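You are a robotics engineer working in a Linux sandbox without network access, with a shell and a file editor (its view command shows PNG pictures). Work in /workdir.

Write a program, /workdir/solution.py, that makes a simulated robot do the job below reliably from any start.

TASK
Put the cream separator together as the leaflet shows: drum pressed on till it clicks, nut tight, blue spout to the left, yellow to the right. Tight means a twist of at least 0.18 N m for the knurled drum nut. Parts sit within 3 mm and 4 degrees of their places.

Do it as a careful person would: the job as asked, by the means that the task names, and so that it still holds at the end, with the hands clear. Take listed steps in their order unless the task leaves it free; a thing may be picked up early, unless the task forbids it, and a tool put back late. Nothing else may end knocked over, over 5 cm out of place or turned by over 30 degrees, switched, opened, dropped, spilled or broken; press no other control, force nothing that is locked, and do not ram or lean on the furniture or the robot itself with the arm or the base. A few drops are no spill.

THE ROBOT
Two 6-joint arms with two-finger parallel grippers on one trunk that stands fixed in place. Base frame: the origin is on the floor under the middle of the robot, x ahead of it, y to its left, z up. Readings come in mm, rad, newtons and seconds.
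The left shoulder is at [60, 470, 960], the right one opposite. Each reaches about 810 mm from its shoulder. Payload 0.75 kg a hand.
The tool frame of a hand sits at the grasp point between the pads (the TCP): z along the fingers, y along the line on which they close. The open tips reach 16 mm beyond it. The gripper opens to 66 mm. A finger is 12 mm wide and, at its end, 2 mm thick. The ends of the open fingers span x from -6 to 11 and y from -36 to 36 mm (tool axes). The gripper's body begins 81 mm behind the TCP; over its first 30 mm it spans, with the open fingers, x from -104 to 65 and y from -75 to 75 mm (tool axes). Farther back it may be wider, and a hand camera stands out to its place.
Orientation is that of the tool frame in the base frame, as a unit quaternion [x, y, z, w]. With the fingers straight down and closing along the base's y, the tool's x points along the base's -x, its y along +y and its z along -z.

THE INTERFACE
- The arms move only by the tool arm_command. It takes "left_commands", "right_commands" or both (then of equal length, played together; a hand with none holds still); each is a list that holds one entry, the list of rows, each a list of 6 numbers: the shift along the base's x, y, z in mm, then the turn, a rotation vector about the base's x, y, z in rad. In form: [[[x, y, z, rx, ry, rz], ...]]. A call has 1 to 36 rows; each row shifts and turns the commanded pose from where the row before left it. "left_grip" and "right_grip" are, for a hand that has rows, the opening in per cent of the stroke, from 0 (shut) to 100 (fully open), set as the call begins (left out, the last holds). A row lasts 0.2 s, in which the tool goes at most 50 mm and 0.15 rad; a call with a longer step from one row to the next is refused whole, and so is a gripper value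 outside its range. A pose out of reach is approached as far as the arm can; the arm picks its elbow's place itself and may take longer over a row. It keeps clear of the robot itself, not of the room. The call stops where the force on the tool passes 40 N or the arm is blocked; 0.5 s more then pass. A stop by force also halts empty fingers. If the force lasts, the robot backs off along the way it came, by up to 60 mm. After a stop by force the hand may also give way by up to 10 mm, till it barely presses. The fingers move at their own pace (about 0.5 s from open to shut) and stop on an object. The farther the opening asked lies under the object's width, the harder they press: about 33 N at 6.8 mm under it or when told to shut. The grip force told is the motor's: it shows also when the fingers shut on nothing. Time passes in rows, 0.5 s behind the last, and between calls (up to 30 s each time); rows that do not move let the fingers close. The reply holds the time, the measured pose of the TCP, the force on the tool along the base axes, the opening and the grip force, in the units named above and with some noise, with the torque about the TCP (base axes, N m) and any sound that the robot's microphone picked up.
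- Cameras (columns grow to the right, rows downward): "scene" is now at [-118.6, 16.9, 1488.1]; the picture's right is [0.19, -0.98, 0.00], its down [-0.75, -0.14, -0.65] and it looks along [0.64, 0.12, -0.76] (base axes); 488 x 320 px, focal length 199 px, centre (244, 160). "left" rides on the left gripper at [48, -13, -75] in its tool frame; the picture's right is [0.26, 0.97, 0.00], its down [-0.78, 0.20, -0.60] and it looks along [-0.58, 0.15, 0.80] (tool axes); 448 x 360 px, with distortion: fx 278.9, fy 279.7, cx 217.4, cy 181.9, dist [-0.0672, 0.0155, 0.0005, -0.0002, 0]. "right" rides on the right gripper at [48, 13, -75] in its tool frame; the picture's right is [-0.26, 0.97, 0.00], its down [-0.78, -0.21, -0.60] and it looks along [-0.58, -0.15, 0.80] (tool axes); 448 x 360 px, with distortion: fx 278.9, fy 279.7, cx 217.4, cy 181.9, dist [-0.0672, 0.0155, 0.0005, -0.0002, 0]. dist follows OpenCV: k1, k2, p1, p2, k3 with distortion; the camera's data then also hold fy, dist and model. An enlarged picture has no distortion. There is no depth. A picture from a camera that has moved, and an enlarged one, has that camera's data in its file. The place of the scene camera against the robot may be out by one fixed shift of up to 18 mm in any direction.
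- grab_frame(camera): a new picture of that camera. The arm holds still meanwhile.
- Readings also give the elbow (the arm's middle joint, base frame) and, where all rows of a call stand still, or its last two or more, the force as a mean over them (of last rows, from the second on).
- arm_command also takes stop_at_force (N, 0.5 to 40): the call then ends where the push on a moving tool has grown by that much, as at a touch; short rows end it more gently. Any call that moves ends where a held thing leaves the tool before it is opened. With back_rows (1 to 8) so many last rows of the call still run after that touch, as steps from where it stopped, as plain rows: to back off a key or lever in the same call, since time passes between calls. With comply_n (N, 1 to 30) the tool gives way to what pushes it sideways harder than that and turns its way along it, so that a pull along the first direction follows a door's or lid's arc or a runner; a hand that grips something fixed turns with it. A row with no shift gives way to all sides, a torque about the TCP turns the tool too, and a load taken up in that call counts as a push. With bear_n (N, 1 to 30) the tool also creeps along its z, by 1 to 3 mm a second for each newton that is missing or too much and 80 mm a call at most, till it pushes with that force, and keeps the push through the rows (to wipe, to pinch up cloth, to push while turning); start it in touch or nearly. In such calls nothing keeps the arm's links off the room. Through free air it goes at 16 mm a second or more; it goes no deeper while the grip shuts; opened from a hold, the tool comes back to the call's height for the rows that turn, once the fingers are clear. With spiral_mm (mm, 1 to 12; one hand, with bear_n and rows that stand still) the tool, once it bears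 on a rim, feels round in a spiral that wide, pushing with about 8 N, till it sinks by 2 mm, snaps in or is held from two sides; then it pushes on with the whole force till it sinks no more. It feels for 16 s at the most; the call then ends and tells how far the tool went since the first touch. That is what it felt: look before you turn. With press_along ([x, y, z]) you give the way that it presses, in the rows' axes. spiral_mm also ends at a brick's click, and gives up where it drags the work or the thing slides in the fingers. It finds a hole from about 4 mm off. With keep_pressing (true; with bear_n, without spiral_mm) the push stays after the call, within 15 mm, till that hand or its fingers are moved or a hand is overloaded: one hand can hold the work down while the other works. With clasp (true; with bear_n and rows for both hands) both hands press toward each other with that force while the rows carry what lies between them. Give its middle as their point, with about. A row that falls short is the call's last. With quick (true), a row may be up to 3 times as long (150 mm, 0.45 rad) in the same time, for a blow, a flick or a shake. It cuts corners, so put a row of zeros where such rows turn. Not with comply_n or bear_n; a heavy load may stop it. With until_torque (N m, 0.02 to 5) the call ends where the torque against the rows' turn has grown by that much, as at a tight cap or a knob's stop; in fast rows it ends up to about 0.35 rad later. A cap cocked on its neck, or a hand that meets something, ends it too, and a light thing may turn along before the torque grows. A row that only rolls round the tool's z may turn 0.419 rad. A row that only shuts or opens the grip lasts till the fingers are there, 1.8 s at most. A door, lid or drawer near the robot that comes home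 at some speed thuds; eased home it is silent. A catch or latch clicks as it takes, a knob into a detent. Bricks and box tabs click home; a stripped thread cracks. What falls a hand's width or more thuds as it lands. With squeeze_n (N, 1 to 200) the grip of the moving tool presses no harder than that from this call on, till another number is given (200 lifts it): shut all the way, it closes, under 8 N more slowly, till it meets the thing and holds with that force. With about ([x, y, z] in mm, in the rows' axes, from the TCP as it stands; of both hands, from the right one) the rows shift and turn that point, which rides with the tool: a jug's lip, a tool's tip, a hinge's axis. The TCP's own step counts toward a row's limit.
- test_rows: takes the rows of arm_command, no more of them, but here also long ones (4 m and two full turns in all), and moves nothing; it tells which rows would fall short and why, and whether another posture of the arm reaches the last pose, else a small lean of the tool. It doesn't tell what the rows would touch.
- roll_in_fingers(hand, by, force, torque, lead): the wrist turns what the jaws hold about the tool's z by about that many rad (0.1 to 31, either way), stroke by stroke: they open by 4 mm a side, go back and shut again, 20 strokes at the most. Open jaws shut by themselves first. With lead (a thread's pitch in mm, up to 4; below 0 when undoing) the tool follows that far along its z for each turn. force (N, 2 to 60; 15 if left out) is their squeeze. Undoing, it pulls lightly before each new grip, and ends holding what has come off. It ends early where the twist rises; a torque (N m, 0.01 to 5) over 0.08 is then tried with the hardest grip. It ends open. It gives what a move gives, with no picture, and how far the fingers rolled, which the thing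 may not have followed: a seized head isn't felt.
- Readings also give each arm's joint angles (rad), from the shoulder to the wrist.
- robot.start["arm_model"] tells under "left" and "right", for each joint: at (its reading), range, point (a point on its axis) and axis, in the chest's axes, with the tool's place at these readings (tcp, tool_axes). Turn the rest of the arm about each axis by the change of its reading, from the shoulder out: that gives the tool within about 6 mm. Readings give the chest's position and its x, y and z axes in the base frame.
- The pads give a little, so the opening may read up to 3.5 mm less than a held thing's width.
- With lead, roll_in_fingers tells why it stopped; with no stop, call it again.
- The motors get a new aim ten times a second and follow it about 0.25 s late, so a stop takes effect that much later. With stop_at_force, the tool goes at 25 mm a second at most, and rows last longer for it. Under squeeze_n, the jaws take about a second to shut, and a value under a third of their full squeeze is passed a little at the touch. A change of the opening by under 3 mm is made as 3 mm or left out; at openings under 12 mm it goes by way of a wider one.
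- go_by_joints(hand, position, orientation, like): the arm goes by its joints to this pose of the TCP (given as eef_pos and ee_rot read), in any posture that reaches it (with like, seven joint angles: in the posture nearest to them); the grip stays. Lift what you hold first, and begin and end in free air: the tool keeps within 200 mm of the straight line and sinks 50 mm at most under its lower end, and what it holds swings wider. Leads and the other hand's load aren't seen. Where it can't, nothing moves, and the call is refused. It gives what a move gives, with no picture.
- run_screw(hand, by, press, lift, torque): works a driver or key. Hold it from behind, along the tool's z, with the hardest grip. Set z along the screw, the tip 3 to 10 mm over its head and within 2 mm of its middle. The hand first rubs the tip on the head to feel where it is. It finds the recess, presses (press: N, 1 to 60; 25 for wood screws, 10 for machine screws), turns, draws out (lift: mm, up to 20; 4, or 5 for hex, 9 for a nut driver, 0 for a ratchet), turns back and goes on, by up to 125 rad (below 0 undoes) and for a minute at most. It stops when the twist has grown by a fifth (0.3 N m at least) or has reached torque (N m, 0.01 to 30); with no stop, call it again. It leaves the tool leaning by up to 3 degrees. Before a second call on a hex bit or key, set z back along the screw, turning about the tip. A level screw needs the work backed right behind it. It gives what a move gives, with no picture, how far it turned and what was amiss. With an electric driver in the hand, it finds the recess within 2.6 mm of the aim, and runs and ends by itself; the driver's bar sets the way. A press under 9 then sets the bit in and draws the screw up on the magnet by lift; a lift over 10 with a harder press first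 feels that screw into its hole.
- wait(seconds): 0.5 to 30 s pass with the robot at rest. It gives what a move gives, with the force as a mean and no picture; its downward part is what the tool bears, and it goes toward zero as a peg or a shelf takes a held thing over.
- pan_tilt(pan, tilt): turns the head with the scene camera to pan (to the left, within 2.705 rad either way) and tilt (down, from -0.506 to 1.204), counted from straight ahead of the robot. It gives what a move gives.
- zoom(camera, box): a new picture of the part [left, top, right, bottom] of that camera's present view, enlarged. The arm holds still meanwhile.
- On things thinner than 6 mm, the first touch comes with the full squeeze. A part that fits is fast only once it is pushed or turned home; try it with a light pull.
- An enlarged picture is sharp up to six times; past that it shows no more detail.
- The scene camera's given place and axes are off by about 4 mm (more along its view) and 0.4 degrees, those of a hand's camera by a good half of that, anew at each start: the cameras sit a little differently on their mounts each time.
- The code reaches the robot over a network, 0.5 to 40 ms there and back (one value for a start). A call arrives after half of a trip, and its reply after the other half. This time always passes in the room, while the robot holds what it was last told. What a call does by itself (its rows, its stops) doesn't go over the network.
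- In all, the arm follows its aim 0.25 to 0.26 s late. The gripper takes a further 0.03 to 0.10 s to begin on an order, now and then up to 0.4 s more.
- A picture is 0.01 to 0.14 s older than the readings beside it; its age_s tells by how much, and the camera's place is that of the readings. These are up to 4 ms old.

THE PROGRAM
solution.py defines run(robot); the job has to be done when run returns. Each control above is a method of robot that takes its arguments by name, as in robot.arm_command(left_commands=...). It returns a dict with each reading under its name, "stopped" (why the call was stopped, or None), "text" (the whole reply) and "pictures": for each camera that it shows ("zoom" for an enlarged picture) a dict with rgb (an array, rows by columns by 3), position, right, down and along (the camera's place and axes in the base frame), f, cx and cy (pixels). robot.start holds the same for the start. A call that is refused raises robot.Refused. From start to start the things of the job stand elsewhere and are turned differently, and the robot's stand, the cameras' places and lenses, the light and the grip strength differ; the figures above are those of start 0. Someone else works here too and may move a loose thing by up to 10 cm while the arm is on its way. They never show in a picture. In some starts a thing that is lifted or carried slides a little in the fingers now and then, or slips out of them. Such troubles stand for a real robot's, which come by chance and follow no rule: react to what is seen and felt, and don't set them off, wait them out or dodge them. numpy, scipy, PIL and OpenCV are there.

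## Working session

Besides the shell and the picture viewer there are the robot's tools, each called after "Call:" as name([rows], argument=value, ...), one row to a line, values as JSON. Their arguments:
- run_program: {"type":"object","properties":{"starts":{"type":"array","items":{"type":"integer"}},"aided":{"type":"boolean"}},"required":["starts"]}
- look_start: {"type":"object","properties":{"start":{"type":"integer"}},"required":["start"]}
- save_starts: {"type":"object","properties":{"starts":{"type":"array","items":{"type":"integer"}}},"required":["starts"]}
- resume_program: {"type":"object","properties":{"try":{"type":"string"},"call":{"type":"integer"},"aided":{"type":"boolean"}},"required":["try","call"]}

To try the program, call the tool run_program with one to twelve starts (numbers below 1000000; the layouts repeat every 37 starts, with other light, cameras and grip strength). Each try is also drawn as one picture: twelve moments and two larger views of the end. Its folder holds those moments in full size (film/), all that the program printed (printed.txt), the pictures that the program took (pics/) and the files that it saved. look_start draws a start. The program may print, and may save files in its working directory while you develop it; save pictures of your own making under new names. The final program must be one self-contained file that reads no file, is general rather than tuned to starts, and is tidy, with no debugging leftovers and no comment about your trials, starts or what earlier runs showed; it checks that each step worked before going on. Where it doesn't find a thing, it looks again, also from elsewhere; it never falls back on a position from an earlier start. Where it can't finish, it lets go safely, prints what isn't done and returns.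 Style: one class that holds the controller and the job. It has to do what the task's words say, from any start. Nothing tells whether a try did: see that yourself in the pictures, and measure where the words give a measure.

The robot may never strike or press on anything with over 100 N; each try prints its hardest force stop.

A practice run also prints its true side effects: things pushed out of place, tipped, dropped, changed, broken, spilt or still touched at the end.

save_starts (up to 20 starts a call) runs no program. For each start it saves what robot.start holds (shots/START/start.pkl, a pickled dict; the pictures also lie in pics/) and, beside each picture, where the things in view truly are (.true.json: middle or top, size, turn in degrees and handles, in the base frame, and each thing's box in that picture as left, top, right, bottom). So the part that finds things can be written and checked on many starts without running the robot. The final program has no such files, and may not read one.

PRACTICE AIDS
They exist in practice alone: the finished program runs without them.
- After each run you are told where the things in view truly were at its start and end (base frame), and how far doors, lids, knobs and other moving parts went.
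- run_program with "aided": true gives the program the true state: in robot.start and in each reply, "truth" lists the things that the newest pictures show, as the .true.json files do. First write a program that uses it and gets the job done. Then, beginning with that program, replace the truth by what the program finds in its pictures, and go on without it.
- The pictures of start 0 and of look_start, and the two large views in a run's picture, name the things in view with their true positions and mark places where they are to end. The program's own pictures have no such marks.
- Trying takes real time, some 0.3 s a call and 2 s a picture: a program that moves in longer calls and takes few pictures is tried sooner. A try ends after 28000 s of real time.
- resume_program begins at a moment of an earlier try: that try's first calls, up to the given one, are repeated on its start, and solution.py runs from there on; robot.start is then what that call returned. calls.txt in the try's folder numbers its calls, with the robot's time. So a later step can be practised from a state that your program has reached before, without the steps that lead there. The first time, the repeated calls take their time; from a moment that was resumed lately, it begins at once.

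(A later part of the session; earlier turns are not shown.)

```bash
cd /workdir && ls && wc -l src/*.py sep.py && cat src/k_job.py
```

```text
__pycache__
build.py
bundle.pkl
collect.py
dev.py
e45.py
e46.py
e47.py
e48.py
e49.py
e50.py
ed.py
ev.sh
fit0.py
fit1.py
fr4.py
full.py
jl.py
kin.py
lg.sh
lib0.py
mont.py
mosaic.py
nutlog.py
off.py
old
pics
runs
sep.py
sf.py
shapes0.py
shots
solution.py
src
start0
t1.py
t10.py
t11.py
t12.py
t13.py
t14.py
t15.py
t16.py
t17.py
t18.py
t19.py
t2.py
t20.py
t21.py
t22.py
t23.py
t24.py
t25.py
t26.py
t27.py
t28.py
t29.py
t3.py
t30.py
t31.py
t32.py
t33.py
t34.py
t35.py
t36.py
t37.py
t38.py
t39.py
t4.py
t40.py
t41.py
t42.py
t43.py
t44.py
t5.py
t6.py
t6b.py
t7.py
t8.py
t9.py
tab2.py
tq.py
trk.py
v
   148 src/a_head.py
   170 src/b_shapes.py
   101 src/c_pictures.py
   131 src/d_consts.py
   114 src/e_state.py
   111 src/f_fit.py
   166 src/g_find.py
   156 src/h_motion.py
   124 src/i_plan.py
   247 src/j_look.py
   494 src/k_job.py
  1962 sep.py
  3924 total
    # ------------------------------------------------------------ handling parts

    def tool_for(self, name, pose):
        """The tool pose that brings a held part to a pose."""
        return pose @ inv(self.pose(name)) @ self.tool(self.held[name])

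    def misfit(self, name, pose):
        """How far a part is from a pose: sideways and upward in mm, leaning and turned in degrees."""
        between = inv(pose) @ self.pose(name)
        turn = abs(yaw(between)) if name in SPOUTS else 0
        return np.array([norm(between[:2, 3]), abs(between[2, 3]), np.degrees(lean(between)), np.degrees(turn)])

    def holds(self, move):
        return max(move.kind.width - 4.5, 0.9) < self.now[move.hand + "_gripper_width"] < move.kind.width + 3

    def way_out(self, move, tool):
        part = moved(self.pose(move.name), DENSE[move.name]) if move.name in self.anchor else np.zeros((1, 3))
        return self.way_in(move.hand, tool, move.kind, self.terrain(without=move.name), part)

    def withdraw(self, move):
        """Draws the open hand back from a part."""
        tool = self.tool(move.hand)
        ways = [self.way_out(move, tool)] + [frame(35 * unit(upward * UP - tool[:3, 2])) @ tool
                                             for upward in (100, 3, 0.6, 0)]
        if not any(way is not None and self.slide(move.hand, way) for way in ways):
            self.park(move.hand)

    def approach(self, move):
        """Brings the open hand to the planned grip, by sight; fails if the part isn't where it was."""
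        name, hand = move.name, move.hand
        self.park(OTHER[hand])
        outside = self.way_out(move, move.start @ move.tool)
        if outside is None or not self.travel(hand, self.solve(hand, outside), move.kind.opening):
            return False
        outside = inv(move.start) @ outside
        for share in (0.65, 1.0):
            if not self.look(name, [hand], RESTING, NUDGED, MISJUDGED, whole=name == "stopper"):
                self.forget(name)
                return False
            if self.misfit(name, move.start)[0] > 9:
                return False
            self.slide(hand, self.pose(name) @ outside @ twist(share * untwist(inv(outside) @ move.tool)))
        self.look(name, [hand], RESTING)
        return self.settle(hand, self.pose(name) @ move.tool)

    def take(self, move):
        """Grips a part; tells whether the hand holds it."""
        name, hand = move.name, move.hand
        self.handled.add(name)
        for _ in range(2):
            if self.grip(hand, 0, squeeze_n=SQUEEZES.get(name, FIRM_GRIP)) < move.kind.width + 3:
                break
        if not self.holds(move):
            return False
        self.assume(name, self.tool(hand) @ inv(move.hold), GRIPPED, hand)
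        move.start = self.pose(name)
        if move.kind.wall:
            self.loosen_turn(name, move.hold[:3, 3], 0.04)
        return True

    def sidestep(self, move):
        """The shortest level shift that takes a gripped part out from under a spout or the bowl, if it is there."""
        def roofed(shift, margin):
            return any((heights[map_cells(points + shift + margin * way)] > points[:, 2] + 25).any() for way in ways)

        hand, tool, ways = move.hand, self.tool(move.hand), TURNS[::2, :3, 0]
        points = np.vstack([moved(move.start, SPARSE[move.name]), moved(tool, self.hand_points(hand, move.kind.width))])
        heights = self.terrain(hand, move.name).narrow
        if not roofed(0, 1):
            return None
        others = cKDTree(np.vstack([moved(self.pose(name), DENSE[name]) for name in self.anchor
                                    if name not in (move.name, "board")]))
        for distance, way in itertools.product(range(10, 110, 10), ways):
            stops = [points + share * distance * way + 3 * UP for share in (0.25, 0.5, 0.75, 1)]
            if not roofed(distance * way, 7) and self.line(hand, tool, frame(distance * way) @ tool) and all(
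                    others.query(stop)[0].min() > 4 and (stop[:, 2] > self.ground(stop)).all() for stop in stops):
                return frame(distance * way)
        return None

    def lift(self, move):
        """Lifts a gripped part clear; tells whether it came along."""
        aside = self.sidestep(move)
        if aside is not None:
            tool, move.start = raised(self.tool(move.hand), 3), aside @ move.start
            self.settle(move.hand, tool, 2.0, 1.5)
            self.settle(move.hand, aside @ tool, 2.0, 2.5)
        rise = self.hover_height(move.name, move.start, self.terrain(without=move.name))
        self.slide(move.hand, raised(self.tool(move.hand), rise))
        return self.holds(move) and self.look(move.name, [move.hand], HELD, SLIPPED, SLID)

    def sight(self, move, *spreads):
        """Measures a part near its goal; on the separator, together with the parts that are on already."""
        more = self.stack_pictures(["scene", OTHER[move.hand]]) if move.final else []
        return self.look(move.name, ["scene", *SIDE] if move.watched else ["scene", move.hand], *spreads,
                         around=moved(move.goal, SPARSE[move.name]), more=more)

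    def check(self, move):
        """Measures a held part against its goal; tells whether the hand still has it."""
        return self.holds(move) and self.sight(move, HELD, SLIPPED, SLID)

    def target(self, move):
        """The goal of a move, which on the separator follows what was last seen of that."""
        if move.final:
            move.goal[:2, 3] = self.seat(move.name)[:2, 3]
        return move.goal

    def align(self, move, height, near):
        """Brings the held part to within some mm of the line over its goal, by sight."""
        for _ in range(4):
            tool = self.tool_for(move.name, raised(self.target(move), height))
            if move.name == "stopper" and self.line(move.hand, self.tool(move.hand), tool) is None:
                move.goal = turned_like(move.goal, self.pose(move.name))        # it has swivelled in the grip
            self.settle(move.hand, self.tool_for(move.name, raised(move.goal, height)), near, 2.5)
            if not self.check(move):
                return False
            misfit = self.misfit(move.name, raised(self.target(move), height)) / (near + 0.3, 4, 1.8, 1.5)
            if misfit.max() < 1:
                break
        return misfit.max() < 2.5

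    def bring(self, move):
        """Carries a held part to just over its goal."""
        name, hand = move.name, move.hand
        rise = self.hover_height(name, move.goal, self.terrain(without=name))
        for _ in range(2):
            if self.travel(hand, self.solve(hand, self.tool_for(name, raised(move.goal, rise)))):
                break
            if not self.holds(move):
                return False
        else:
            return False
        if move.watched:
            self.watch(OTHER[hand], name)
        if not move.final:
            return self.align(move, rise, 4.0)
        if name == "stopper":
            self.look("bowl", ["scene", *SIDE], RESTING, NUDGED)
        return rise < GATES[name] + 13 or self.align(move, rise, 2.0)

    def gap(self, move):
        """How far a held part is over its goal."""
        return self.pose(move.name)[2, 3] - move.goal[2, 3]

    def lower(self, move):
        """Lowers a held part gently on to its goal; tells whether it got there, or into its tight fit."""
        loose = move.name in (*WIDE, "float")
        for push in (0, 3) if move.name == "float" else (2, 6) if loose else (4, 9):
            self.slide(move.hand, self.tool_for(move.name, self.target(move)), 5.0, push=push, learn=False)
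            if not self.check(move):
                return False
            if self.gap(move) < (TIGHT_FITS.get(move.name, 2.0) if move.final and not loose else 3.2):
                return True
        return False

    def press(self, move):
        """Pushes a held part into its tight fit, harder and harder, until it clicks or is seen to be home."""
        name, hand, offset = move.name, move.hand, np.zeros(3)
        for push in range(12, 62, 6):
            before, tool = self.gap(move), self.tool_for(name, self.target(move))
            self.slide(hand, frame(offset) @ tool, push=push, learn=False)
            offset[:2] += 0.7 * (tool - self.tool(hand))[:2, 3]
            hardest = self.now["stopped"] or self.now[hand + "_contact_force"][2] > 34
            if name == "drum":
                home = self.clicks > 0
            else:
                home = self.check(move) and self.gap(move) < 2.0 and (hardest or self.gap(move) > before - 0.8)
            if home or hardest or not self.holds(move):
                break
        return home

    def off_axis(self, name):
        return (self.pose(name) - self.pose("motor"))[:2, 3]

    def nested_under(self, name):
        """The parts that a seated one draws along, once their play is used up."""
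        return [] if name == "float" else [lower for lower in WIDE if SEATS[lower] < SEATS[name] and lower in self.seated]

    def shift(self, move, place):
        """Moves a held part sideways in its seat."""
        pose = raised(move.goal, self.gap(move) / 2)
        pose[:2, 3] = place
        self.settle(move.hand, self.tool_for(move.name, pose), 0.7, 2.5)

    def finish(self, move):
        """Presses a lowered part home if it fits tightly, takes the push off and centres it and those under it."""
        home = move.name not in TIGHT_FITS or self.press(move)
        self.slide(move.hand, self.tool_for(move.name, raised(move.goal, self.gap(move))), learn=False)
        for lower in self.nested_under(move.name):
            for limit in (2.3, 1.5, 1.5, 1.5, 1.5):
                if norm(self.off_axis(lower)) < limit or not self.holds(move):
                    break
                self.shift(move, self.pose(move.name)[:2, 3] - self.off_axis(lower))
                self.check(move)
        self.shift(move, self.target(move)[:2, 3])
        return home

    def insert(self, move):
        """Fits a held part into its seat, lifting it and aiming anew if it jams."""
        self.clicks = 0
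        for attempt in range(3):
            if attempt:
                self.slide(move.hand, raised(self.tool(move.hand), 8))
            if not self.align(move, GATES[move.name] + 5, 0.8):
                break
            if self.lower(move):
                return self.finish(move)
            if not self.holds(move):
                break
        return False

    def entered(self, name):
        """Whether a part stands in its seat or is on the way down into it."""
        limits = (4, TIGHT_FITS[name] + 3, 5) if name in TIGHT_FITS else (4, *FIT[1:3])
        return self.covered(name) or (self.misfit(name, self.rest(name))[:3] < limits).all()

    def sits(self, name, leeway):
        """Whether a part stands well in its seat, with the stack within a leeway of the motor's axis."""
        return ((self.misfit(name, self.rest(name)) < FIT).all() and norm(self.off_axis(name)) < leeway
                and all(norm(self.off_axis(lower)) < max(leeway, 2.6) for lower in self.nested_under(name)))

    def put_back(self, move):
        """Returns a held part to where it was taken."""
        name, hand = move.name, move.hand
        move.goal, move.final = move.start, False
        rise = self.hover_height(name, move.goal, self.terrain(without=name))
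        for tool in (self.tool_for(name, move.goal), move.goal @ move.hold):
            if self.holds(move) and self.travel(hand, self.solve(hand, raised(tool, rise))):
                self.slide(hand, tool, 5.0, push=3, learn=False)
                self.slide(hand, self.tool(hand), learn=False)
                return

    def release(self, move):
        """Lets go of whatever the hand grips, and draws it back."""
        name, hand, opening = move.name, move.hand, move.kind.opening
        if name in self.held and self.holds(move):
            self.assume(name, self.pose(name), RELEASED)
            self.loosen_turn(name, np.zeros(3), 0.0 if name in ROUND else 0.02)
        else:
            self.forget(name)
        for _ in range(3):
            if self.grip(hand, opening, squeeze_n=FIRM_GRIP) > opening - 4:
                break
            self.grip(hand, 0, squeeze_n=SQUEEZES.get(name, FIRM_GRIP))     # the fingertips are caught under a rim
            self.settle(hand, raised(self.tool(hand), 3.5), 2.0, 1.0)
        self.withdraw(move)

    def transfer(self, move):
        """Carries out a planned move; whether or not that works, the hand ends empty."""
        name = move.name
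        if not self.approach(move):
            return False
        self.move = move
        if move.final and self.entered(name):
            if name not in SPOUTS:
                move.goal = turned_like(move.goal, move.start)
            self.watch(OTHER[move.hand], name)
            done = self.take(move) and self.check(move) and self.finish(move)
        elif self.take(move):
            done = self.lift(move) and self.bring(move) and (self.insert(move) if move.final else self.lower(move))
        else:
            done = move.final = False
        if not done and name in self.held and self.holds(move) and not self.entered(name):
            self.put_back(move)
        self.release(move)
        self.move = None
        return self.follow_up(move) and done

    def follow_up(self, move):
        """Measures a part that has left the hand; one that got lost may have fallen on the separator."""
        if move.name in self.anchor and self.sight(move, RESTING, NUDGED):
            return True
        if move.final:
            self.assume(move.name, self.rest(move.name), RELEASED)
            if self.sight(move, RESTING, NUDGED, DROPPED) > WELL_MATCHED:
                return True
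        self.forget(move.name)
        return False

    def put_on(self, name):
        """Sets a part on the separator, by way of the board if it has to be taken anew."""
        limit, failures, leeway = DIRECT, 0, OFF_AXIS.get(name, 2.0)
        for _ in range(10):
            self.take_stock()
            move = self.plan(name, limit, whim=2.0 * failures) if name in self.anchor else None
            if move is None and name in self.anchor and self.sits(name, 3.0):
                return self.count_as_seated(name)
            if move is None and self.search_for(name, self.overview()):
                move = self.plan(name, limit)
            if move is None:
                raise Stuck(f"no hand can bring the {name} to its place" if name in self.anchor
                            else f"the {name} was not found")
            if not self.transfer(move):
                failures += 1
            elif not move.final:
                limit = move.cost + 5
            elif self.sits(name, leeway):
                return self.count_as_seated(name)
            else:
                leeway += 0.4
        raise Stuck(f"the {name} could not be seated")

    def free_stopper(self):
        """Moves the stopper aside if the finished stack would bar the way to it."""
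        self.take_stock()
        if "stopper" in self.anchor:
            stack = [moved(self.seat(name), DENSE[name]) for name in list(SEATS)[len(self.seated):-1]]
            late = self.plan("stopper", DIRECT, stack, stack)
            if late is None or late.cost > DIRECT + 6:
                early = self.plan("stopper", 0, (), stack)
                if early and (late is None or early.cost + 6 < late.cost):
                    self.transfer(early)

    # ------------------------------------------------------------ the nut

    def rim_holds(self, hand):
        """Tool poses, in the motor's axes, that lay the open fingers on its rim; the best come first."""
        motor, terrain, found = self.pose("motor"), self.terrain(hand, without="motor"), []
        points = self.hand_points(hand, STROKE)
        for swing, tilt in itertools.product(np.radians(np.arange(-10, 61, 10)), np.radians(np.arange(40, 66, 5))):
            tool = (about(2, bearing(hand, motor) - SIDE[hand] * swing) @ frame(RIM_PLACE) @ tool_pointing(0, tilt)
                    @ frame(-FINGER_UNDERSIDE))
            low, high = (self.solve(hand, raised(motor @ tool, rise)) for rise in (0, 30))
            if max(strain(low), strain(high)) < np.inf and self.clearance(hand, low, points, terrain.narrow) > 4:
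                found.append((strain(low) - 2.5 * swing + 8 * (tilt - 0.95) ** 2, tool))
        return [tool for _, tool in sorted(found, key=lambda entry: entry[0])]

    def hold_down(self, hand):
        """Presses the motor on to the board, so that it doesn't turn with the nut; tells whether that worked."""
        for tool in self.rim_holds(hand)[:4]:
            if self.travel(hand, self.solve(hand, raised(self.pose("motor") @ tool, 30)), STROKE):
                self.look("motor", [hand], CREPT)
                self.settle(hand, raised(self.pose("motor") @ tool, 12), 1.2, 2.5)
                for push in (HOLD_DOWN / 3, HOLD_DOWN):
                    self.slide(hand, self.pose("motor") @ tool, 5.0, push=push, learn=False)
                return True
        return False

    def widest_stroke(self, hands):
        """The hand, the grip and the headings, clockwise, that turn the nut farthest in one go."""
        seat, found = self.seat("nut"), []
        terrains = {hand: self.terrain(hand, without="nut") for hand in hands}
        for hand, kind in itertools.product(hands, grips_of("nut")[4:10]):
            points, terrain = self.hand_points(hand, kind.opening)[::3], terrains[hand]
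            headings = bearing(hand, seat) + np.radians(np.arange(90, -91, -5))
            low, high = (self.solve(hand, frame(seat[:3, 3] + rise * UP) @ about(2, headings) @ kind.tools[0])
                         for rise in (0, 12))
            good = [max(strain(a), strain(b)) < 4.5 and self.clearance(hand, a, points, terrain.narrow) > 0
                    for a, b in zip(low, high)]
            runs = [[i for i, _ in run] for fine, run in itertools.groupby(enumerate(good), lambda e: e[1]) if fine]
            found += [Record(name="nut", hand=hand, kind=kind, headings=headings[run]) for run in runs if len(run) > 6]
        return max(found, key=lambda stroke: len(stroke.headings) - stroke.kind.cost, default=None)

    def arc(self, stroke, rise=1.5):
        """Joint angles that take a hand round the nut."""
        place = frame(self.pose("nut")[:3, 3] + rise * UP)
        return self.solve(stroke.hand, place @ about(2, stroke.headings) @ stroke.kind.tools[0])

    def go_round(self, stroke, index):
        """Takes the open hand round the nut to one of the stroke's headings."""
        arc = self.arc(stroke)
        here = np.argmin(norm(arc - self.q[stroke.hand], axis=1))
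        self.drive(stroke.hand, arc[np.linspace(here, index, abs(index - here) + 1).round().astype(int)])

    def sight_nut(self, hand):
        """Measures the nut and the drum under it; tells whether they were seen."""
        self.loosen("motor", CREPT)
        return any(self.look("nut", cameras, SCREWED, around=moved(self.pose("cover"), SPARSE["cover"]))
                   for cameras in ([hand], ["scene", *SIDE]))

    def thread_left(self):
        return self.pose("nut")[2, 3] - self.seat("nut")[2, 3]

    def turn_nut(self, stroke, marks, squeeze, push):
        """Grips the nut and turns it from one heading on to others; gives the most twist felt at them, or None."""
        hand, felt = stroke.hand, []
        self.go_round(stroke, marks[0])
        if not self.sight_nut(hand):
            return None
        self.settle(hand, self.links(hand, self.arc(stroke)[marks[0]])[5], 1.2, 1.8)
        self.grip(hand, 0, squeeze_n=squeeze)
        for first, last in zip(marks, marks[1:]):
            if not (self.holds(stroke)
                    and self.drive(hand, self.arc(stroke, 0.0)[first + 1:last + 1], push=push, learn=False)):
                felt = None
                break
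            felt.append(self.now[hand + "_moment"][2])
        self.grip(hand, stroke.kind.opening, relax=squeeze < FIRM_GRIP)
        return felt and max(felt)

    def screw_down(self, stroke):
        """Runs the nut down with a light grip and, near its seat, tries a firm one; tells whether it is tight."""
        last, frictions = len(stroke.headings) - 1, []
        marks = range(max(last // 2 - 3, 0), min(last // 2 + 3, last) + 1, 2)
        for index in marks:
            self.go_round(stroke, index)
            frictions.append(self.now[stroke.hand + "_moment"][2])
        descent = PITCH * np.ptp(stroke.headings) / (2 * PI)
        for count in range(int((1.3 * self.thread_left() + 2) / descent)):
            spared = last // 4 if count < 2 else 0      # the arm is steadiest in the middle, while the nut may be loose
            if self.turn_nut(stroke, (spared, last - spared), LIGHT_GRIP, 0) is None:
                break
            if self.thread_left() < 2.6 and all(
                    (self.turn_nut(stroke, marks, FIRM_GRIP, 2) or 0) - max(frictions[1:]) > TIGHT for _ in range(2)):
                return True
        return False

    def straighten_nut(self):
        """Puts the nut on anew unless it is seen straight on its stud."""
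        if not self.look("nut", ["scene"], SUNK):
            if self.search_seat("nut") and (self.misfit("nut", self.seat("nut"))[:3] < (2, THREAD + 2, 5)).all():
                self.count_as_seated("nut")
            else:
                self.put_on("nut")
            self.park_both()

    def tighten(self):
        """Screws the nut tight with one hand while the other holds the motor down."""
        for _ in range(10):
            self.park_both()
            self.take_stock()
            self.straighten_nut()
            stroke, tight = self.widest_stroke(SIDE), False
            if stroke and self.hold_down(OTHER[stroke.hand]):
                stroke = self.widest_stroke([stroke.hand])
            if stroke is None:
                raise Stuck("no hand can turn the nut")
            hand, middle = stroke.hand, len(stroke.headings) // 2
            outside = self.way_out(stroke, self.links(hand, self.arc(stroke)[middle])[5])
            if outside is not None and self.travel(hand, self.solve(hand, outside), stroke.kind.opening):
                if self.sight_nut(hand) and self.slide(hand, self.links(hand, self.arc(stroke)[middle])[5]):
                    tight = self.screw_down(stroke)
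                    self.go_round(stroke, middle)
                self.withdraw(stroke)
            if tight:
                self.park_both()
                return self.take_stock()
        raise Stuck("the nut could not be made tight")

    # ------------------------------------------------------------ the whole job

    def inspect(self, leeway):
        """Measures the outside of the stack from all sides; gives the parts that aren't well in their places."""
        for hand, name in zip(SIDE, SPOUTS):
            self.watch(hand, name)
        more = self.stack_pictures(["scene", *SIDE])
        seen = {name: self.look(name, ["scene", *SIDE], RESTING, NUDGED, NUDGED, more=more, whole=name in SPOUTS)
                for name in (*WIDE, "stopper")}
        return [name for name in seen if not (seen[name] and self.sits(name, leeway))]

    def readjust(self, name, whim):
        """Takes a part of the finished stack and moves it back, with those that ride on it."""
        move = self.plan(name, np.inf, whim=whim)
        if move:
            riders = {rider: inv(self.pose(name)) @ self.pose(rider) for rider in STACK[STACK.index(name):]}
            self.transfer(move)
            pose = self.pose(name) if name in self.anchor else move.start
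            for rider, relative in riders.items():
                self.count_as_seated(rider, pose @ relative)

    def put_right(self):
        """Moves back what has shifted or turned in the finished stack, from the bottom up."""
        for attempt in range(7):
            faulty = self.inspect(2.0 + 0.12 * attempt)
            if not faulty or attempt == 6:
                break
            self.readjust("bowl" if faulty[0] == "chamber" else faulty[0], attempt / 2)
        for name in faulty:
            if (self.misfit(name, self.seat(name)) > (3, 3, 4, 4)).any() or norm(self.off_axis(name)) > 3:
                raise Stuck(f"the {name} has shifted from its place")

    def run(self):
        try:
            self.survey()
            for name in SEATS:
                if name in ("drum", "blue spout"):
                    self.free_stopper()
                self.put_on(name)
                if name == "nut":
                    self.tighten()
                    heading = self.motor_heading()
                    self.facing = heading - np.clip(heading / 2, -0.03, 0.03)
            self.put_right()
            print("The separator is put together.")
        except (Stuck, self.robot.Refused) as trouble:
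            print(f"Not done: {trouble}. Still loose: {', '.join(n for n in SEATS if n not in self.seated) or 'none'}.")
            if self.move:
                if self.move.name in self.held:
                    self.put_back(self.move)
                self.release(self.move)
        self.park_both()


def run(robot):
    Assembler(robot).run()
```

```bash
cd /workdir && cat src/h_motion.py src/d_consts.py src/e_state.py
```

```text
    # ------------------------------------------------------------ moving

    def command_for(self, hand, q, sense=0.0, push=0.0):
        """The pose to command so that the soft joints, moving in a sense, rest at q and push down."""
        links = link_frames(q)
        weight, effort = weight_torques(links), joint_torques(links, links[5][:3, 3], -push * UP)
        play = JOINT_PLAY + (0, 0.001 * abs(weight[1]), 0, 0, 0, 0)
        sense = np.clip(sense + effort / 0.1, -1, 1)
        return frame(SHOULDERS[hand]) @ link_frames(q + JOINT_GIVE * (effort - weight) + play * sense)[5]

    def send(self, hand, poses, **options):
        """Plays commanded poses as rows; tells whether they all ran."""
        rows = []
        for pose in poses:
            step = np.r_[(pose - self.aim[hand])[:3, 3], untwist(pose @ inv(self.aim[hand]))[3:]]
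            count = int(max(norm(step[:3]) / 48, norm(step[3:]) / 0.145)) + 1
            rows += [(step / count).tolist()] * count
            self.aim[hand] = pose
        for first in range(0, len(rows), 36):
            self.read(self.robot.arm_command(**{hand + "_commands": [rows[first:first + 36]]}, **options))
            if self.now["stopped"] or "out of reach" in self.now["text"]:
                for halted in SIDE if self.now["stopped"] else [hand]:
                    self.aim[halted], self.trim[halted] = self.command_for(halted, self.q[halted]), np.zeros(6)
                return False
        return True

    def drive(self, hand, path, speed=30.0, push=0.0, learn=True, **options):
        """Follows joint angles from where the arm is, at so many mm a row, easing in and out."""
        fine = [self.q[hand]]
        for q in path:
            fine += list(np.linspace(fine[-1], q, int(abs(q - fine[-1]).max() / 0.05) + 2)[1:])
        tools = [link_frames(q)[5] for q in fine]
        steps = np.array([untwist(inv(a) @ b) for a, b in zip(tools, tools[1:])])
        way = np.r_[0, np.cumsum(np.maximum(norm(steps[:, :3], axis=1) / speed, norm(steps[:, 3:], axis=1) / 0.11))]
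        count = int(way[-1]) + (3 if way[-1] > 1.5 else 2)
        pace = np.minimum(np.minimum(np.arange(count), np.arange(count)[::-1]) + 1, 3)
        marks = np.cumsum(pace) / pace.sum() * way[-1]
        poses, last, sense = [], fine[0], np.zeros(6)
        for q in np.stack([np.interp(marks, way, column) for column in np.transpose(fine)], 1):
            sense = np.clip(sense + (q - last) / (0.001, 0.001, 0.002, 0.003, 0.003, 0.004), -1, 1)
            poses.append(self.command_for(hand, q + self.trim[hand], sense, push))
            last = q
        done = self.send(hand, poses, **options)
        if done and learn:
            self.trim[hand] += 0.3 * np.clip(fine[-1] - self.q[hand], -0.012, 0.012)
        return done

    def grip(self, hand, opening, relax=True, **options):
        """Sets the fingers, as a rule after taking the pull off the joints so that these don't slip meanwhile."""
        if relax:
            self.send(hand, [self.command_for(hand, self.q[hand] + self.trim[hand])])
        self.send(hand, [self.aim[hand]] * 3, **{hand + "_grip": min(100 * opening / STROKE, 100)}, **options)
        return self.now[hand + "_gripper_width"]

    def line(self, hand, start, end):
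        """Joint angles along a straight move of the tool, or None if it leaves the joints' ranges."""
        step = untwist(inv(start) @ end)
        shares = np.linspace(0, 1, int(norm(step[:3]) / 8 + norm(step[3:]) / 0.1) + 2)[1:]
        path = self.solve(hand, np.array([start @ twist(share * step) for share in shares]))
        return list(path) if within_range(path, 0.08).all() else None

    def slide(self, hand, tool, speed=12.0, **options):
        """Moves the tool straight to a pose."""
        path = self.line(hand, self.tool(hand), tool)
        return path is not None and self.drive(hand, path, speed, **options)

    def settle(self, hand, tool, sideways=0.8, upright=2.0):
        """Corrects until the tool is at a pose, within so many mm; tells whether it got near."""
        def miss():
            now = self.tool(hand)
            return norm(np.r_[(now - tool)[:3, 3] / (sideways, sideways, upright), untwist(inv(tool) @ now)[3:] / 0.02])

        for tolerance in (1, 1, 1, 1.2, 1.4, 1.7):
            if miss() < tolerance or not self.slide(hand, tool):
                break
        return miss() < 3

    # ------------------------------------------------------------ keeping clear

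    def terrain(self, hand=None, without=None, extra=()):
        """Height maps of all that stands in a hand's way, with a narrow and a wide margin."""
        spots = MAP_CORNER + MAP_CELL * (np.indices(MAP_SHAPE).transpose(1, 2, 0) + 0.5)
        heights = np.where(spots[..., 0] < TRUNK_FRONT, TRUNK_TOP, self.ground(spots)).astype(np.float32)
        clouds = [moved(self.pose(name), SKINS[name]) for name in self.anchor
                  if name not in (without, "board") and self.held.get(name, "") != hand]
        if hand:
            clouds += [moved(pose, body.skin) + shift for body, pose in self.arm_bodies(OTHER[hand])
                       for shift in ((8, 8, 8), (8, -8, 8), (-8, 8, 8), (-8, -8, 8))]
        points = np.vstack(clouds + list(extra))
        np.maximum.at(heights, map_cells(points), points[:, 2].astype(np.float32))
        return Record(narrow=cv2.dilate(heights, np.ones((3, 3))) + 1.0,
                      wide=cv2.dilate(heights, cv2.getStructuringElement(cv2.MORPH_ELLIPSE, (15, 15))) + 12.0)

    def hand_points(self, hand, width):
        """Points on a hand in tool axes, with the part that it holds."""
        finger = FINGER.skin + (0, width / 2, 0)
        palm = [body.skin + 3 * unit(body.skin - body.centre) for body in PALM + [CAMERA_CASE[hand]]]
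        return np.vstack([finger, finger * (1, -1, 1)] + palm)

    def clearance(self, hand, q, points, heights):
        """How far the given points of the tool and the forearm stay above a height map."""
        links = self.links(hand, q)
        points = np.vstack([moved(links[5], points), moved(links[2], ARM_LINK.skin)])
        return (points[:, 2] - heights[map_cells(points)]).min()

    def route(self, hand, goal, opening):
        """A clear path to the joint angles: straight, or by way of raised ends."""
        if abs(goal - self.q[hand]).max() < 0.02:
            return [goal]
        terrain = self.terrain(hand)
        points = np.vstack([self.hand_points(hand, opening)] + [
            moved(inv(self.tool(hand)) @ self.pose(name), SPARSE[name]) for name in self.held
            if self.held[name] == hand])

        def exits(q):
            tool = self.links(hand, q)[5]
            homeward = unit(np.r_[SHOULDERS[hand][:2] - tool[:2, 3], 0])
            floor = min(0, self.clearance(hand, q, points, terrain.narrow)) - 0.5
            for rise, back in EXITS:
                for aside in (0, 25, -25, 70, -70):
                    path = self.line(hand, tool, frame(rise * UP + back * homeward + aside * np.cross(UP, homeward))
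                                     @ tool)
                    if (path is not None and self.clearance(hand, path[-1], points, terrain.wide) > 0
                            and all(self.clearance(hand, p, points, terrain.narrow) > floor for p in path)):
                        yield rise + back + 4 * abs(aside), path
                        break

        def free(a, b):
            return all(self.clearance(hand, q, points, terrain.wide) > 0
                       for q in np.linspace(a, b, int((abs(b - a) @ (60, 50, 35, 20, 20, 12))) + 2))

        pairs = sorted(itertools.product(exits(self.q[hand]), exits(goal)), key=lambda pair: pair[0][0] + pair[1][0])
        for detour in ([], [PARKED[hand] * (0, 1, 1, 1, 1, 1) + (goal[0], 0, 0, 0, 0, 0)], [PARKED[hand]]):
            for (_, out), (_, back) in pairs:
                stops = [out[-1], *detour, back[-1]]
                if all(free(a, b) for a, b in zip(stops, stops[1:])):
                    return out + detour + back[::-1] + [goal]
        return None

    def travel(self, hand, goal, opening=None):
        """Takes a hand to the joint angles through free air; an empty one changes its opening there."""
        width = self.now[hand + "_gripper_width"]
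        path = self.route(hand, goal, width if opening is None else opening)
        if path is None:
            return False
        if opening is not None and abs(opening - width) > 2:
            self.grip(hand, opening, relax=False)
        return self.drive(hand, path)

    def park(self, hand):
        return abs(self.q[hand] - PARKED[hand]).max() < 0.1 or self.travel(hand, PARKED[hand])

    def park_both(self):
        for hand in SIDE:
            self.park(hand)

# ---------------------------------------------------------------- the job

# The parts in the leaflet's order, each with the height of its foot over the motor's when it is on.
SEATS = {"drum": 106.5, "cone": 122.0, "cover": 118.0, "nut": 162.0, "blue spout": 112.0, "yellow spout": 138.0,
         "chamber": 164.0, "float": 180.0, "bowl": 200.0, "stopper": 208.2}
GUIDES = {"cone": "drum", "cover": "drum", "nut": "drum", "yellow spout": "blue spout", "chamber": "yellow spout",
          "float": "chamber", "bowl": "chamber", "stopper": "bowl"}     # what centres a part, if not the motor
HEADINGS = {"blue spout": PI, "yellow spout": 0.0, "stopper": PI / 2}
# How far over its seat a part first meets a close fit.
GATES = {"drum": 18, "cone": 24, "cover": 16, "nut": 3, "blue spout": 14, "yellow spout": 7, "chamber": 7,
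         "float": 4, "bowl": 6, "stopper": 18}
# Where round parts are held: distance of the place from the axis, its width, the opening for it,
# the height of the fingers' lowest point and of the place's top, and what speaks against it.
HOLDS = {"drum": [(0, 13.8, 34, 37, 55.7, 0)], "cone": [(0, 21.6, 40, 22.5, 34, 0)],
         "cover": [(0, 34.6, 53, 30.5, 43, 0)], "nut": [(0, 28.8, 46, 2.5, 11, 0)],
         "blue spout": [(58.5, 3, 22, 15, 32, 0)],
         "yellow spout": [(0, 50.2, 65, 13, 22.2, 0), (58.5, 3, 24, 15, 32, 0.5)],
         "chamber": [(58.6, 3, 26, 22, 42.3, 0)],
         "float": [(0, 43.2, 57, 10, 16, 0), (0, 8, 22, 20.2, 23.1, 6)], "bowl": [(90, 3.8, 30, 57, 83.5, 0)]}
WALL_BEARING = ((0, 0.5, 0.8), (-4.5, 2.4, -1.0))      # by the tool's tilt, how far ahead of the TCP a wall is gripped
TIGHT_FITS = {"drum": 2.5, "stopper": 15.0}     # parts that have to be pressed home, from how far over their seats
FLOAT_DROP = 4.0                        # the float falls that far, so that no fingertip jams beside it in its well
THREAD, PITCH = 10.7, 1.75              # how far the nut is screwed down, in all and with each turn
TIGHT = 0.21                            # N m
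LIGHT_GRIP, FIRM_GRIP = 8, 200          # limits for the squeeze, N
HOLD_DOWN = 22.0                        # N
RIM_PLACE = (-42, 0, 118.1)             # midway between where the open fingers lie on the motor's rim
LABEL_WIDTH = 1.05                      # the angle that the label spans on the motor
SQUEEZES = {"cone": 4}                  # N, for parts that give in a hard grip
BY_SIZE = ("bowl", "yellow spout", "blue spout", "chamber", "drum", "cover", "cone", "float", "nut", "stopper")
SPOUTS = ("blue spout", "yellow spout")
WIDE = (*SPOUTS, "chamber", "bowl")
STACK = list(SEATS)[4:]                 # the parts that sit loosely on each other
LYING = [about(0, 1.63), about(0, 1.41) @ about(2, PI / 2)]      # the stopper, its handle flat or on end
TIPPED = {"drum": [1.96], "cone": [1.99], "cover": [1.88], "nut": [PI / 2], "float": [PI / 2]}
PROPPED = (0.25, 0.5)                   # how a part may lean when it has fallen on another one
ASKEW = (0.35, 0.7)                     # and when it has caught on its seat
DIRECT = 11.0                           # the cost up to which a part goes to its seat in one move
FIT = (2.2, 2.0, 2.8, 2.5)              # what a seated part may be off: mm sideways and upward, lean and turn
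OFF_AXIS = {"bowl": 1.4, "stopper": 3.0}        # the stopper has no play in the bowl, so that has to be well centred
TURNS = about(2, np.radians(np.arange(0, 360, 10)))
PARKED = {hand: np.array([0.25 * side, -0.55, 1.95, 0, 1.6, 0]) for hand, side in SIDE.items()}
# Ways out of a narrow place: how far up, and how far back toward the shoulder.
EXITS = ((0, 0), (25, 0), (50, 0), (50, 40), (90, 0), (90, 50), (90, 110), (140, 0), (140, 70), (140, 150), (200, 0),
         (200, 100), (200, 200), (270, 120), (30, 100))
# Where things are looked for: the motor in the base frame, the others from the board's middle.
MOTOR_ZONE = np.array([(380.0, -300), (720, 300)])
PARTS_ZONE = np.array([(-215.0, -530), (310, 530)])
LEAFLET_ZONE = np.array([(220.0, -500), (440, 200)])
MAP_CORNER, MAP_CELL, MAP_SHAPE = np.array([0.0, -900.0]), 2.0, (520, 900)

SCENE_ERROR = (12, 12, 12, 0.008, 0.008, 0.008)
ARM_ERRORS = {"joints": (0.025, 0.025, 0.025, 0.06, 0.06, 0.06), "base": (15, 15, 12, 0.01, 0.01, 0.01),
              "mount": (2.5, 2.5, 2.5, 0.004, 0.004, 0.004), "slack": (0.6, 0.6, 0.6, 0.003, 0.003, 0.003)}
# Log colours against the board's: brightness, red over blue, green over both.
COLOURS = {"motor": (0.32, -0.42, -0.05), "drum": (-0.24, -0.46, -0.06), "cone": (-0.48, -0.55, 0.31),
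           "cover": (-0.2, -0.4, -0.06), "nut": (-0.22, 0.41, 0.13), "blue spout": (-0.33, -1.11, -0.07),
           "yellow spout": (-0.24, 0.41, 0.24), "chamber": (0.23, -0.41, -0.04), "float": (0.44, -0.5, -0.07),
           "bowl": (-0.12, -0.55, -0.07), "stopper": (-0.68, -0.48, -0.06), "leaflet": (0.2, -0.5, -0.06)}
MATCHED, WELL_MATCHED = 0.4, 0.55       # share of an outline that lies on edges
# How far a part may have shifted and turned unseen: at rest, and in the hand (tool axes).
RESTING = (0.5, 0.5, 0.2, 0.004, 0.004, 0.004)
NUDGED = (6.0, 6.0, 2.0, 0.03, 0.03, 0.08)
MISJUDGED = (6.0, 6.0, 6.0, 0.03, 0.03, 0.08)
RELEASED = (1.0, 1.0, 2.5, 0.02, 0.02, 0.0)
GRIPPED = (2.0, 0.4, 2.0, 0.015, 0.04, 0.015)
HELD = (0.3, 0.1, 0.3, 0.003, 0.01, 0.003)
SLIPPED = (4.0, 0.5, 4.0, 0.04, 0.15, 0.04)
SLID = (12.0, 0.5, 12.0, 0.04, 0.3, 0.04)
UNSTEADY = (5.0, 5.0, 4.0, 0.15, 0.15, 0.1)
DROPPED = (10.0, 10.0, 6.0, 0.15, 0.15, 0.1)
SCREWED = (0.1, 0.1, 0.6, 0.003, 0.003, 0.0)
SUNK = (0.0, 0.0, 2.0, 0.0, 0.0, 0.0)   # the nut, on its thread
CREPT = (0.3, 0.3, 0.0, 0.0, 0.0, 0.0)  # the motor, on the board
SHEAR = 0.5                             # a part of the stack, on the one under it


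class Stuck(Exception):
    """The job can't go on."""


def round_grips(name):
    for radius, width, opening, floor, top, cost in HOLDS[name]:
        for tilt in np.radians(np.arange(0, 70 if radius else 115, 7.5)):
            pad = moved(tool_pointing(0, tilt), PAD)
            touching = pad[pad[:, 2] < pad[:, 2].min() + top - floor]
            middle = np.interp(tilt, *WALL_BEARING) if radius else touching[:, 0].mean()
            for side in {radius, -radius}:
                tools = TURNS @ frame((-middle, side, floor - pad[:, 2].min())) @ tool_pointing(0, tilt)
                yield Record(tools=tools, ready=tools, width=width, opening=opening, wall=radius, slewed=False,
                             cost=cost + 1.5 * tilt ** 2)


def stopper_grips():
    """Across the handle, along it, or by the stem. From a slewed hand the stopper turns into the grip."""
    places = [((0, 0, 96), 12, 36 + 0.4 * abs(slew), 0, slew, abs(slew) / 5) for slew in range(-48, 49, 8)]
    places += [((-14, 0, 96), 12, 26 + 0.2 * abs(slew), 0, slew, 3 + abs(slew) / 5) for slew in range(-48, 49, 6)]
    places += [((0, 0, 96), 44, 64, 90 + turn, 0, 0.5 + abs(turn) / 6) for turn in (0, -14, 14, -25, 25)]
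    places += [((0, 0, height), 9, 26, turn, 0, 3) for height in (70, 52, 34) for turn in range(0, 180, 15)]
    for (place, width, opening, turn, slew, cost), depth in itertools.product(places, (8, 3.5)):
        for tilt in np.radians(np.arange(0, 100, 5) if place[2] > 90 else np.arange(45, 136, 7.5)):
            tools, ready = (about(2, np.radians([turn, turn + 180])) @ frame(place) @ tool_pointing(heading, tilt)
                            @ frame((-3.5, 0, depth - 16)) for heading in (0, np.radians(slew)))
            yield Record(tools=tools, ready=ready, width=width, opening=opening, wall=0, slewed=slew != 0,
                         cost=cost + 0.5 * tilt ** 2 + (depth < 8))


def tube_grips(name):
    """Across the end of a spout's tube, to turn it where it sits."""
    body = SHAPES[name][1]
    end = moved(body.place, (body.profile[-1, 1] - 9) * UP)
    for tilt, roll in itertools.product(np.radians(np.arange(20, 80, 10)), np.radians(np.arange(-45, 46, 15))):
        tools = frame(end, (0, roll, 0)) @ tool_pointing(PI / 2, tilt) @ TURNS[::18] @ frame((-3, 0, -4))
        yield Record(tools=tools, ready=tools, width=18.6, opening=38, wall=0, slewed=False,
                     cost=(tilt - 1) ** 2 + 3 * roll ** 2)


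@functools.lru_cache(maxsize=None)
def grips_of(name, covered=False):
    """The kinds of grip on a part: tool poses in its axes at several turns, ready to shut and when shut."""
    if covered and name in SPOUTS:
        return list(tube_grips(name))
    return [kind for kind in (stopper_grips() if name == "stopper" else round_grips(name))
            if kind.wall or not touches("left", kind.tools[0], kind.width + 6, DENSE[name])]


def map_cells(points):
    cells = ((points[:, :2] - MAP_CORNER) / MAP_CELL).astype(int).clip(0, np.subtract(MAP_SHAPE, 1))
    return cells[:, 0], cells[:, 1]


class Assembler:
    """The controller and the job."""

    def __init__(self, robot):
        self.robot = robot
        self.random = np.random.default_rng(0)
        keys = ["scene", *itertools.product(SIDE, ARM_ERRORS), *SHAPES]
        self.slot = {key: slice(6 * i, 6 * i + 6) for i, key in enumerate(keys)}
        self.state = np.zeros(6 * len(keys))
        self.cov = np.diag(np.r_[SCENE_ERROR, np.tile(np.ravel(list(ARM_ERRORS.values())), 2),
                                 np.zeros(6 * len(SHAPES))] ** 2)
        self.anchor = {}        # part -> (frame that its error counts in, its pose in that frame)
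        self.held = {}          # part -> hand
        self.seated = []        # parts that ride with the motor
        self.facing = 0.0       # how far the separator's left and right are turned from the robot's
        self.handled = set()    # parts that may have fallen over
        self.move = None        # the move during which a hand grips something
        self.clicks = 0
        self.read(robot.start)
        self.looked_from = dict(self.q)
        self.plain = {}         # camera -> (a plain picture, the camera's place on what carries it)
        for hand in SIDE:
            pic = picture(hand, robot.start["pictures"][hand])
            self.plain[hand] = pic, inv(self.reading[hand]) @ pic.given
        self.aim = {hand: self.command_for(hand, self.q[hand]) for hand in SIDE}
        self.trim = {hand: np.zeros(6) for hand in SIDE}

    # ------------------------------------------------------------ what is believed

    def read(self, reply):
        self.now = reply
        self.clicks += any(sound in str(reply.get("heard")) for sound in ("snap", "click"))
        self.reading = {hand: frame(reply[hand + "_eef_pos"],
                                    Rotation.from_quat(reply[hand + "_ee_rot"]).as_rotvec()) for hand in SIDE}
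        self.q = {hand: joint_angles(inv(frame(SHOULDERS[hand])) @ self.reading[hand]) for hand in SIDE}

    def error(self, key, state=None):
        return (self.state if state is None else state)[self.slot[key]]

    def links(self, hand, q=None, state=None):
        """The true poses of an arm's links at the given joint readings."""
        base = frame(SHOULDERS[hand]) @ twist(self.error((hand, "base"), state))
        links = [base @ link for link in link_frames(
            (self.q[hand] if q is None else q) + self.error((hand, "joints"), state))]
        return links[:5] + [links[5] @ twist(self.error((hand, "slack"), state))]

    def tool(self, hand, state=None):
        return self.links(hand, state=state)[5]

    def solve(self, hand, tools):
        """The joint readings at which the tool truly has the given poses."""
        base = frame(SHOULDERS[hand]) @ twist(self.error((hand, "base")))
        q = joint_angles(inv(base) @ tools @ inv(twist(self.error((hand, "slack")))))
        q[..., 2] = np.where(q[..., 2] < ELBOW_BEND + 0.1, 0, q[..., 2])
        return q - self.error((hand, "joints"))

    def camera(self, pic, state=None):
        if pic.camera == "scene":
            return pic.given @ twist(self.error("scene", state))
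        return (self.tool(pic.camera, state) @ inv(self.reading[pic.camera]) @ pic.given
                @ twist(self.error((pic.camera, "mount"), state)))

    def pose(self, name, state=None):
        pivot, rest = self.anchor[name]
        carrier = (self.tool(self.held[name], state) if name in self.held
                   else self.pose("motor", state) if name in self.seated else np.eye(4))
        return carrier @ pivot @ twist(self.error(name, state)) @ rest

    def assume(self, name, pose, spread, hand=None):
        """Begins a new belief about a part: resting, or riding with a hand (spread in tool axes)."""
        self.forget(name)
        if hand:
            self.held[name] = hand
            self.anchor[name] = np.eye(4), inv(self.tool(hand)) @ pose
        else:
            pivot = frame(moved(pose, SHAPES[name][0].centre))
            self.anchor[name] = pivot, inv(pivot) @ pose
        self.cov[self.slot[name], self.slot[name]] = np.diag(np.square(spread))

    def count_as_seated(self, name, pose=None):
        pose = inv(self.pose("motor")) @ (self.pose(name) if pose is None else pose)
        if name in WIDE:
            pose = frame((*pose[:2, 3], SEATS[name]), (0, 0, yaw(pose)))
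        self.assume(name, pose, RESTING)
        self.seated.append(name)

    def covered(self, name):
        """Whether another part has been set on this one."""
        return any(GUIDES.get(other) == name for other in self.seated)

    def forget(self, name):
        self.seated = [other for other in self.seated if other != name]
        self.held.pop(name, None)
        self.anchor.pop(name, None)
        self.state[self.slot[name]] = self.cov[self.slot[name]] = self.cov[:, self.slot[name]] = 0

    def arm_bodies(self, hand, q=None, width=None):
        """The bodies of an arm with their poses, the two fingers first."""
        links = self.links(hand, q)
        half = (self.now[hand + "_gripper_width"] if width is None else width) / 2
        fingers = [(FINGER, links[5] @ np.diag([1, side, 1, 1]) @ frame((0, half, 0))) for side in (1, -1)]
        return (fingers + [(body, links[5]) for body in PALM + [CAMERA_CASE[hand]]]
                + [(ARM_LINK, links[1]), (ARM_LINK, links[2])])

    def obstacles(self, pic, state=None):
        """Everything that may hide something from a picture's camera."""
        found = [entry for name in self.anchor if name != "board"
                 for entry in as_obstacles(SHAPES[name], self.pose(name, state))]
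        for hand in SIDE:
            shift = np.eye(4) if state is None else self.tool(hand, state) @ inv(self.tool(hand))
            bodies = self.arm_bodies(hand)[:2 if hand == pic.camera else None]
            found += [(body, inv(shift @ pose), 2.5 if body is FINGER else 5.0) for body, pose in bodies]
        return found
```

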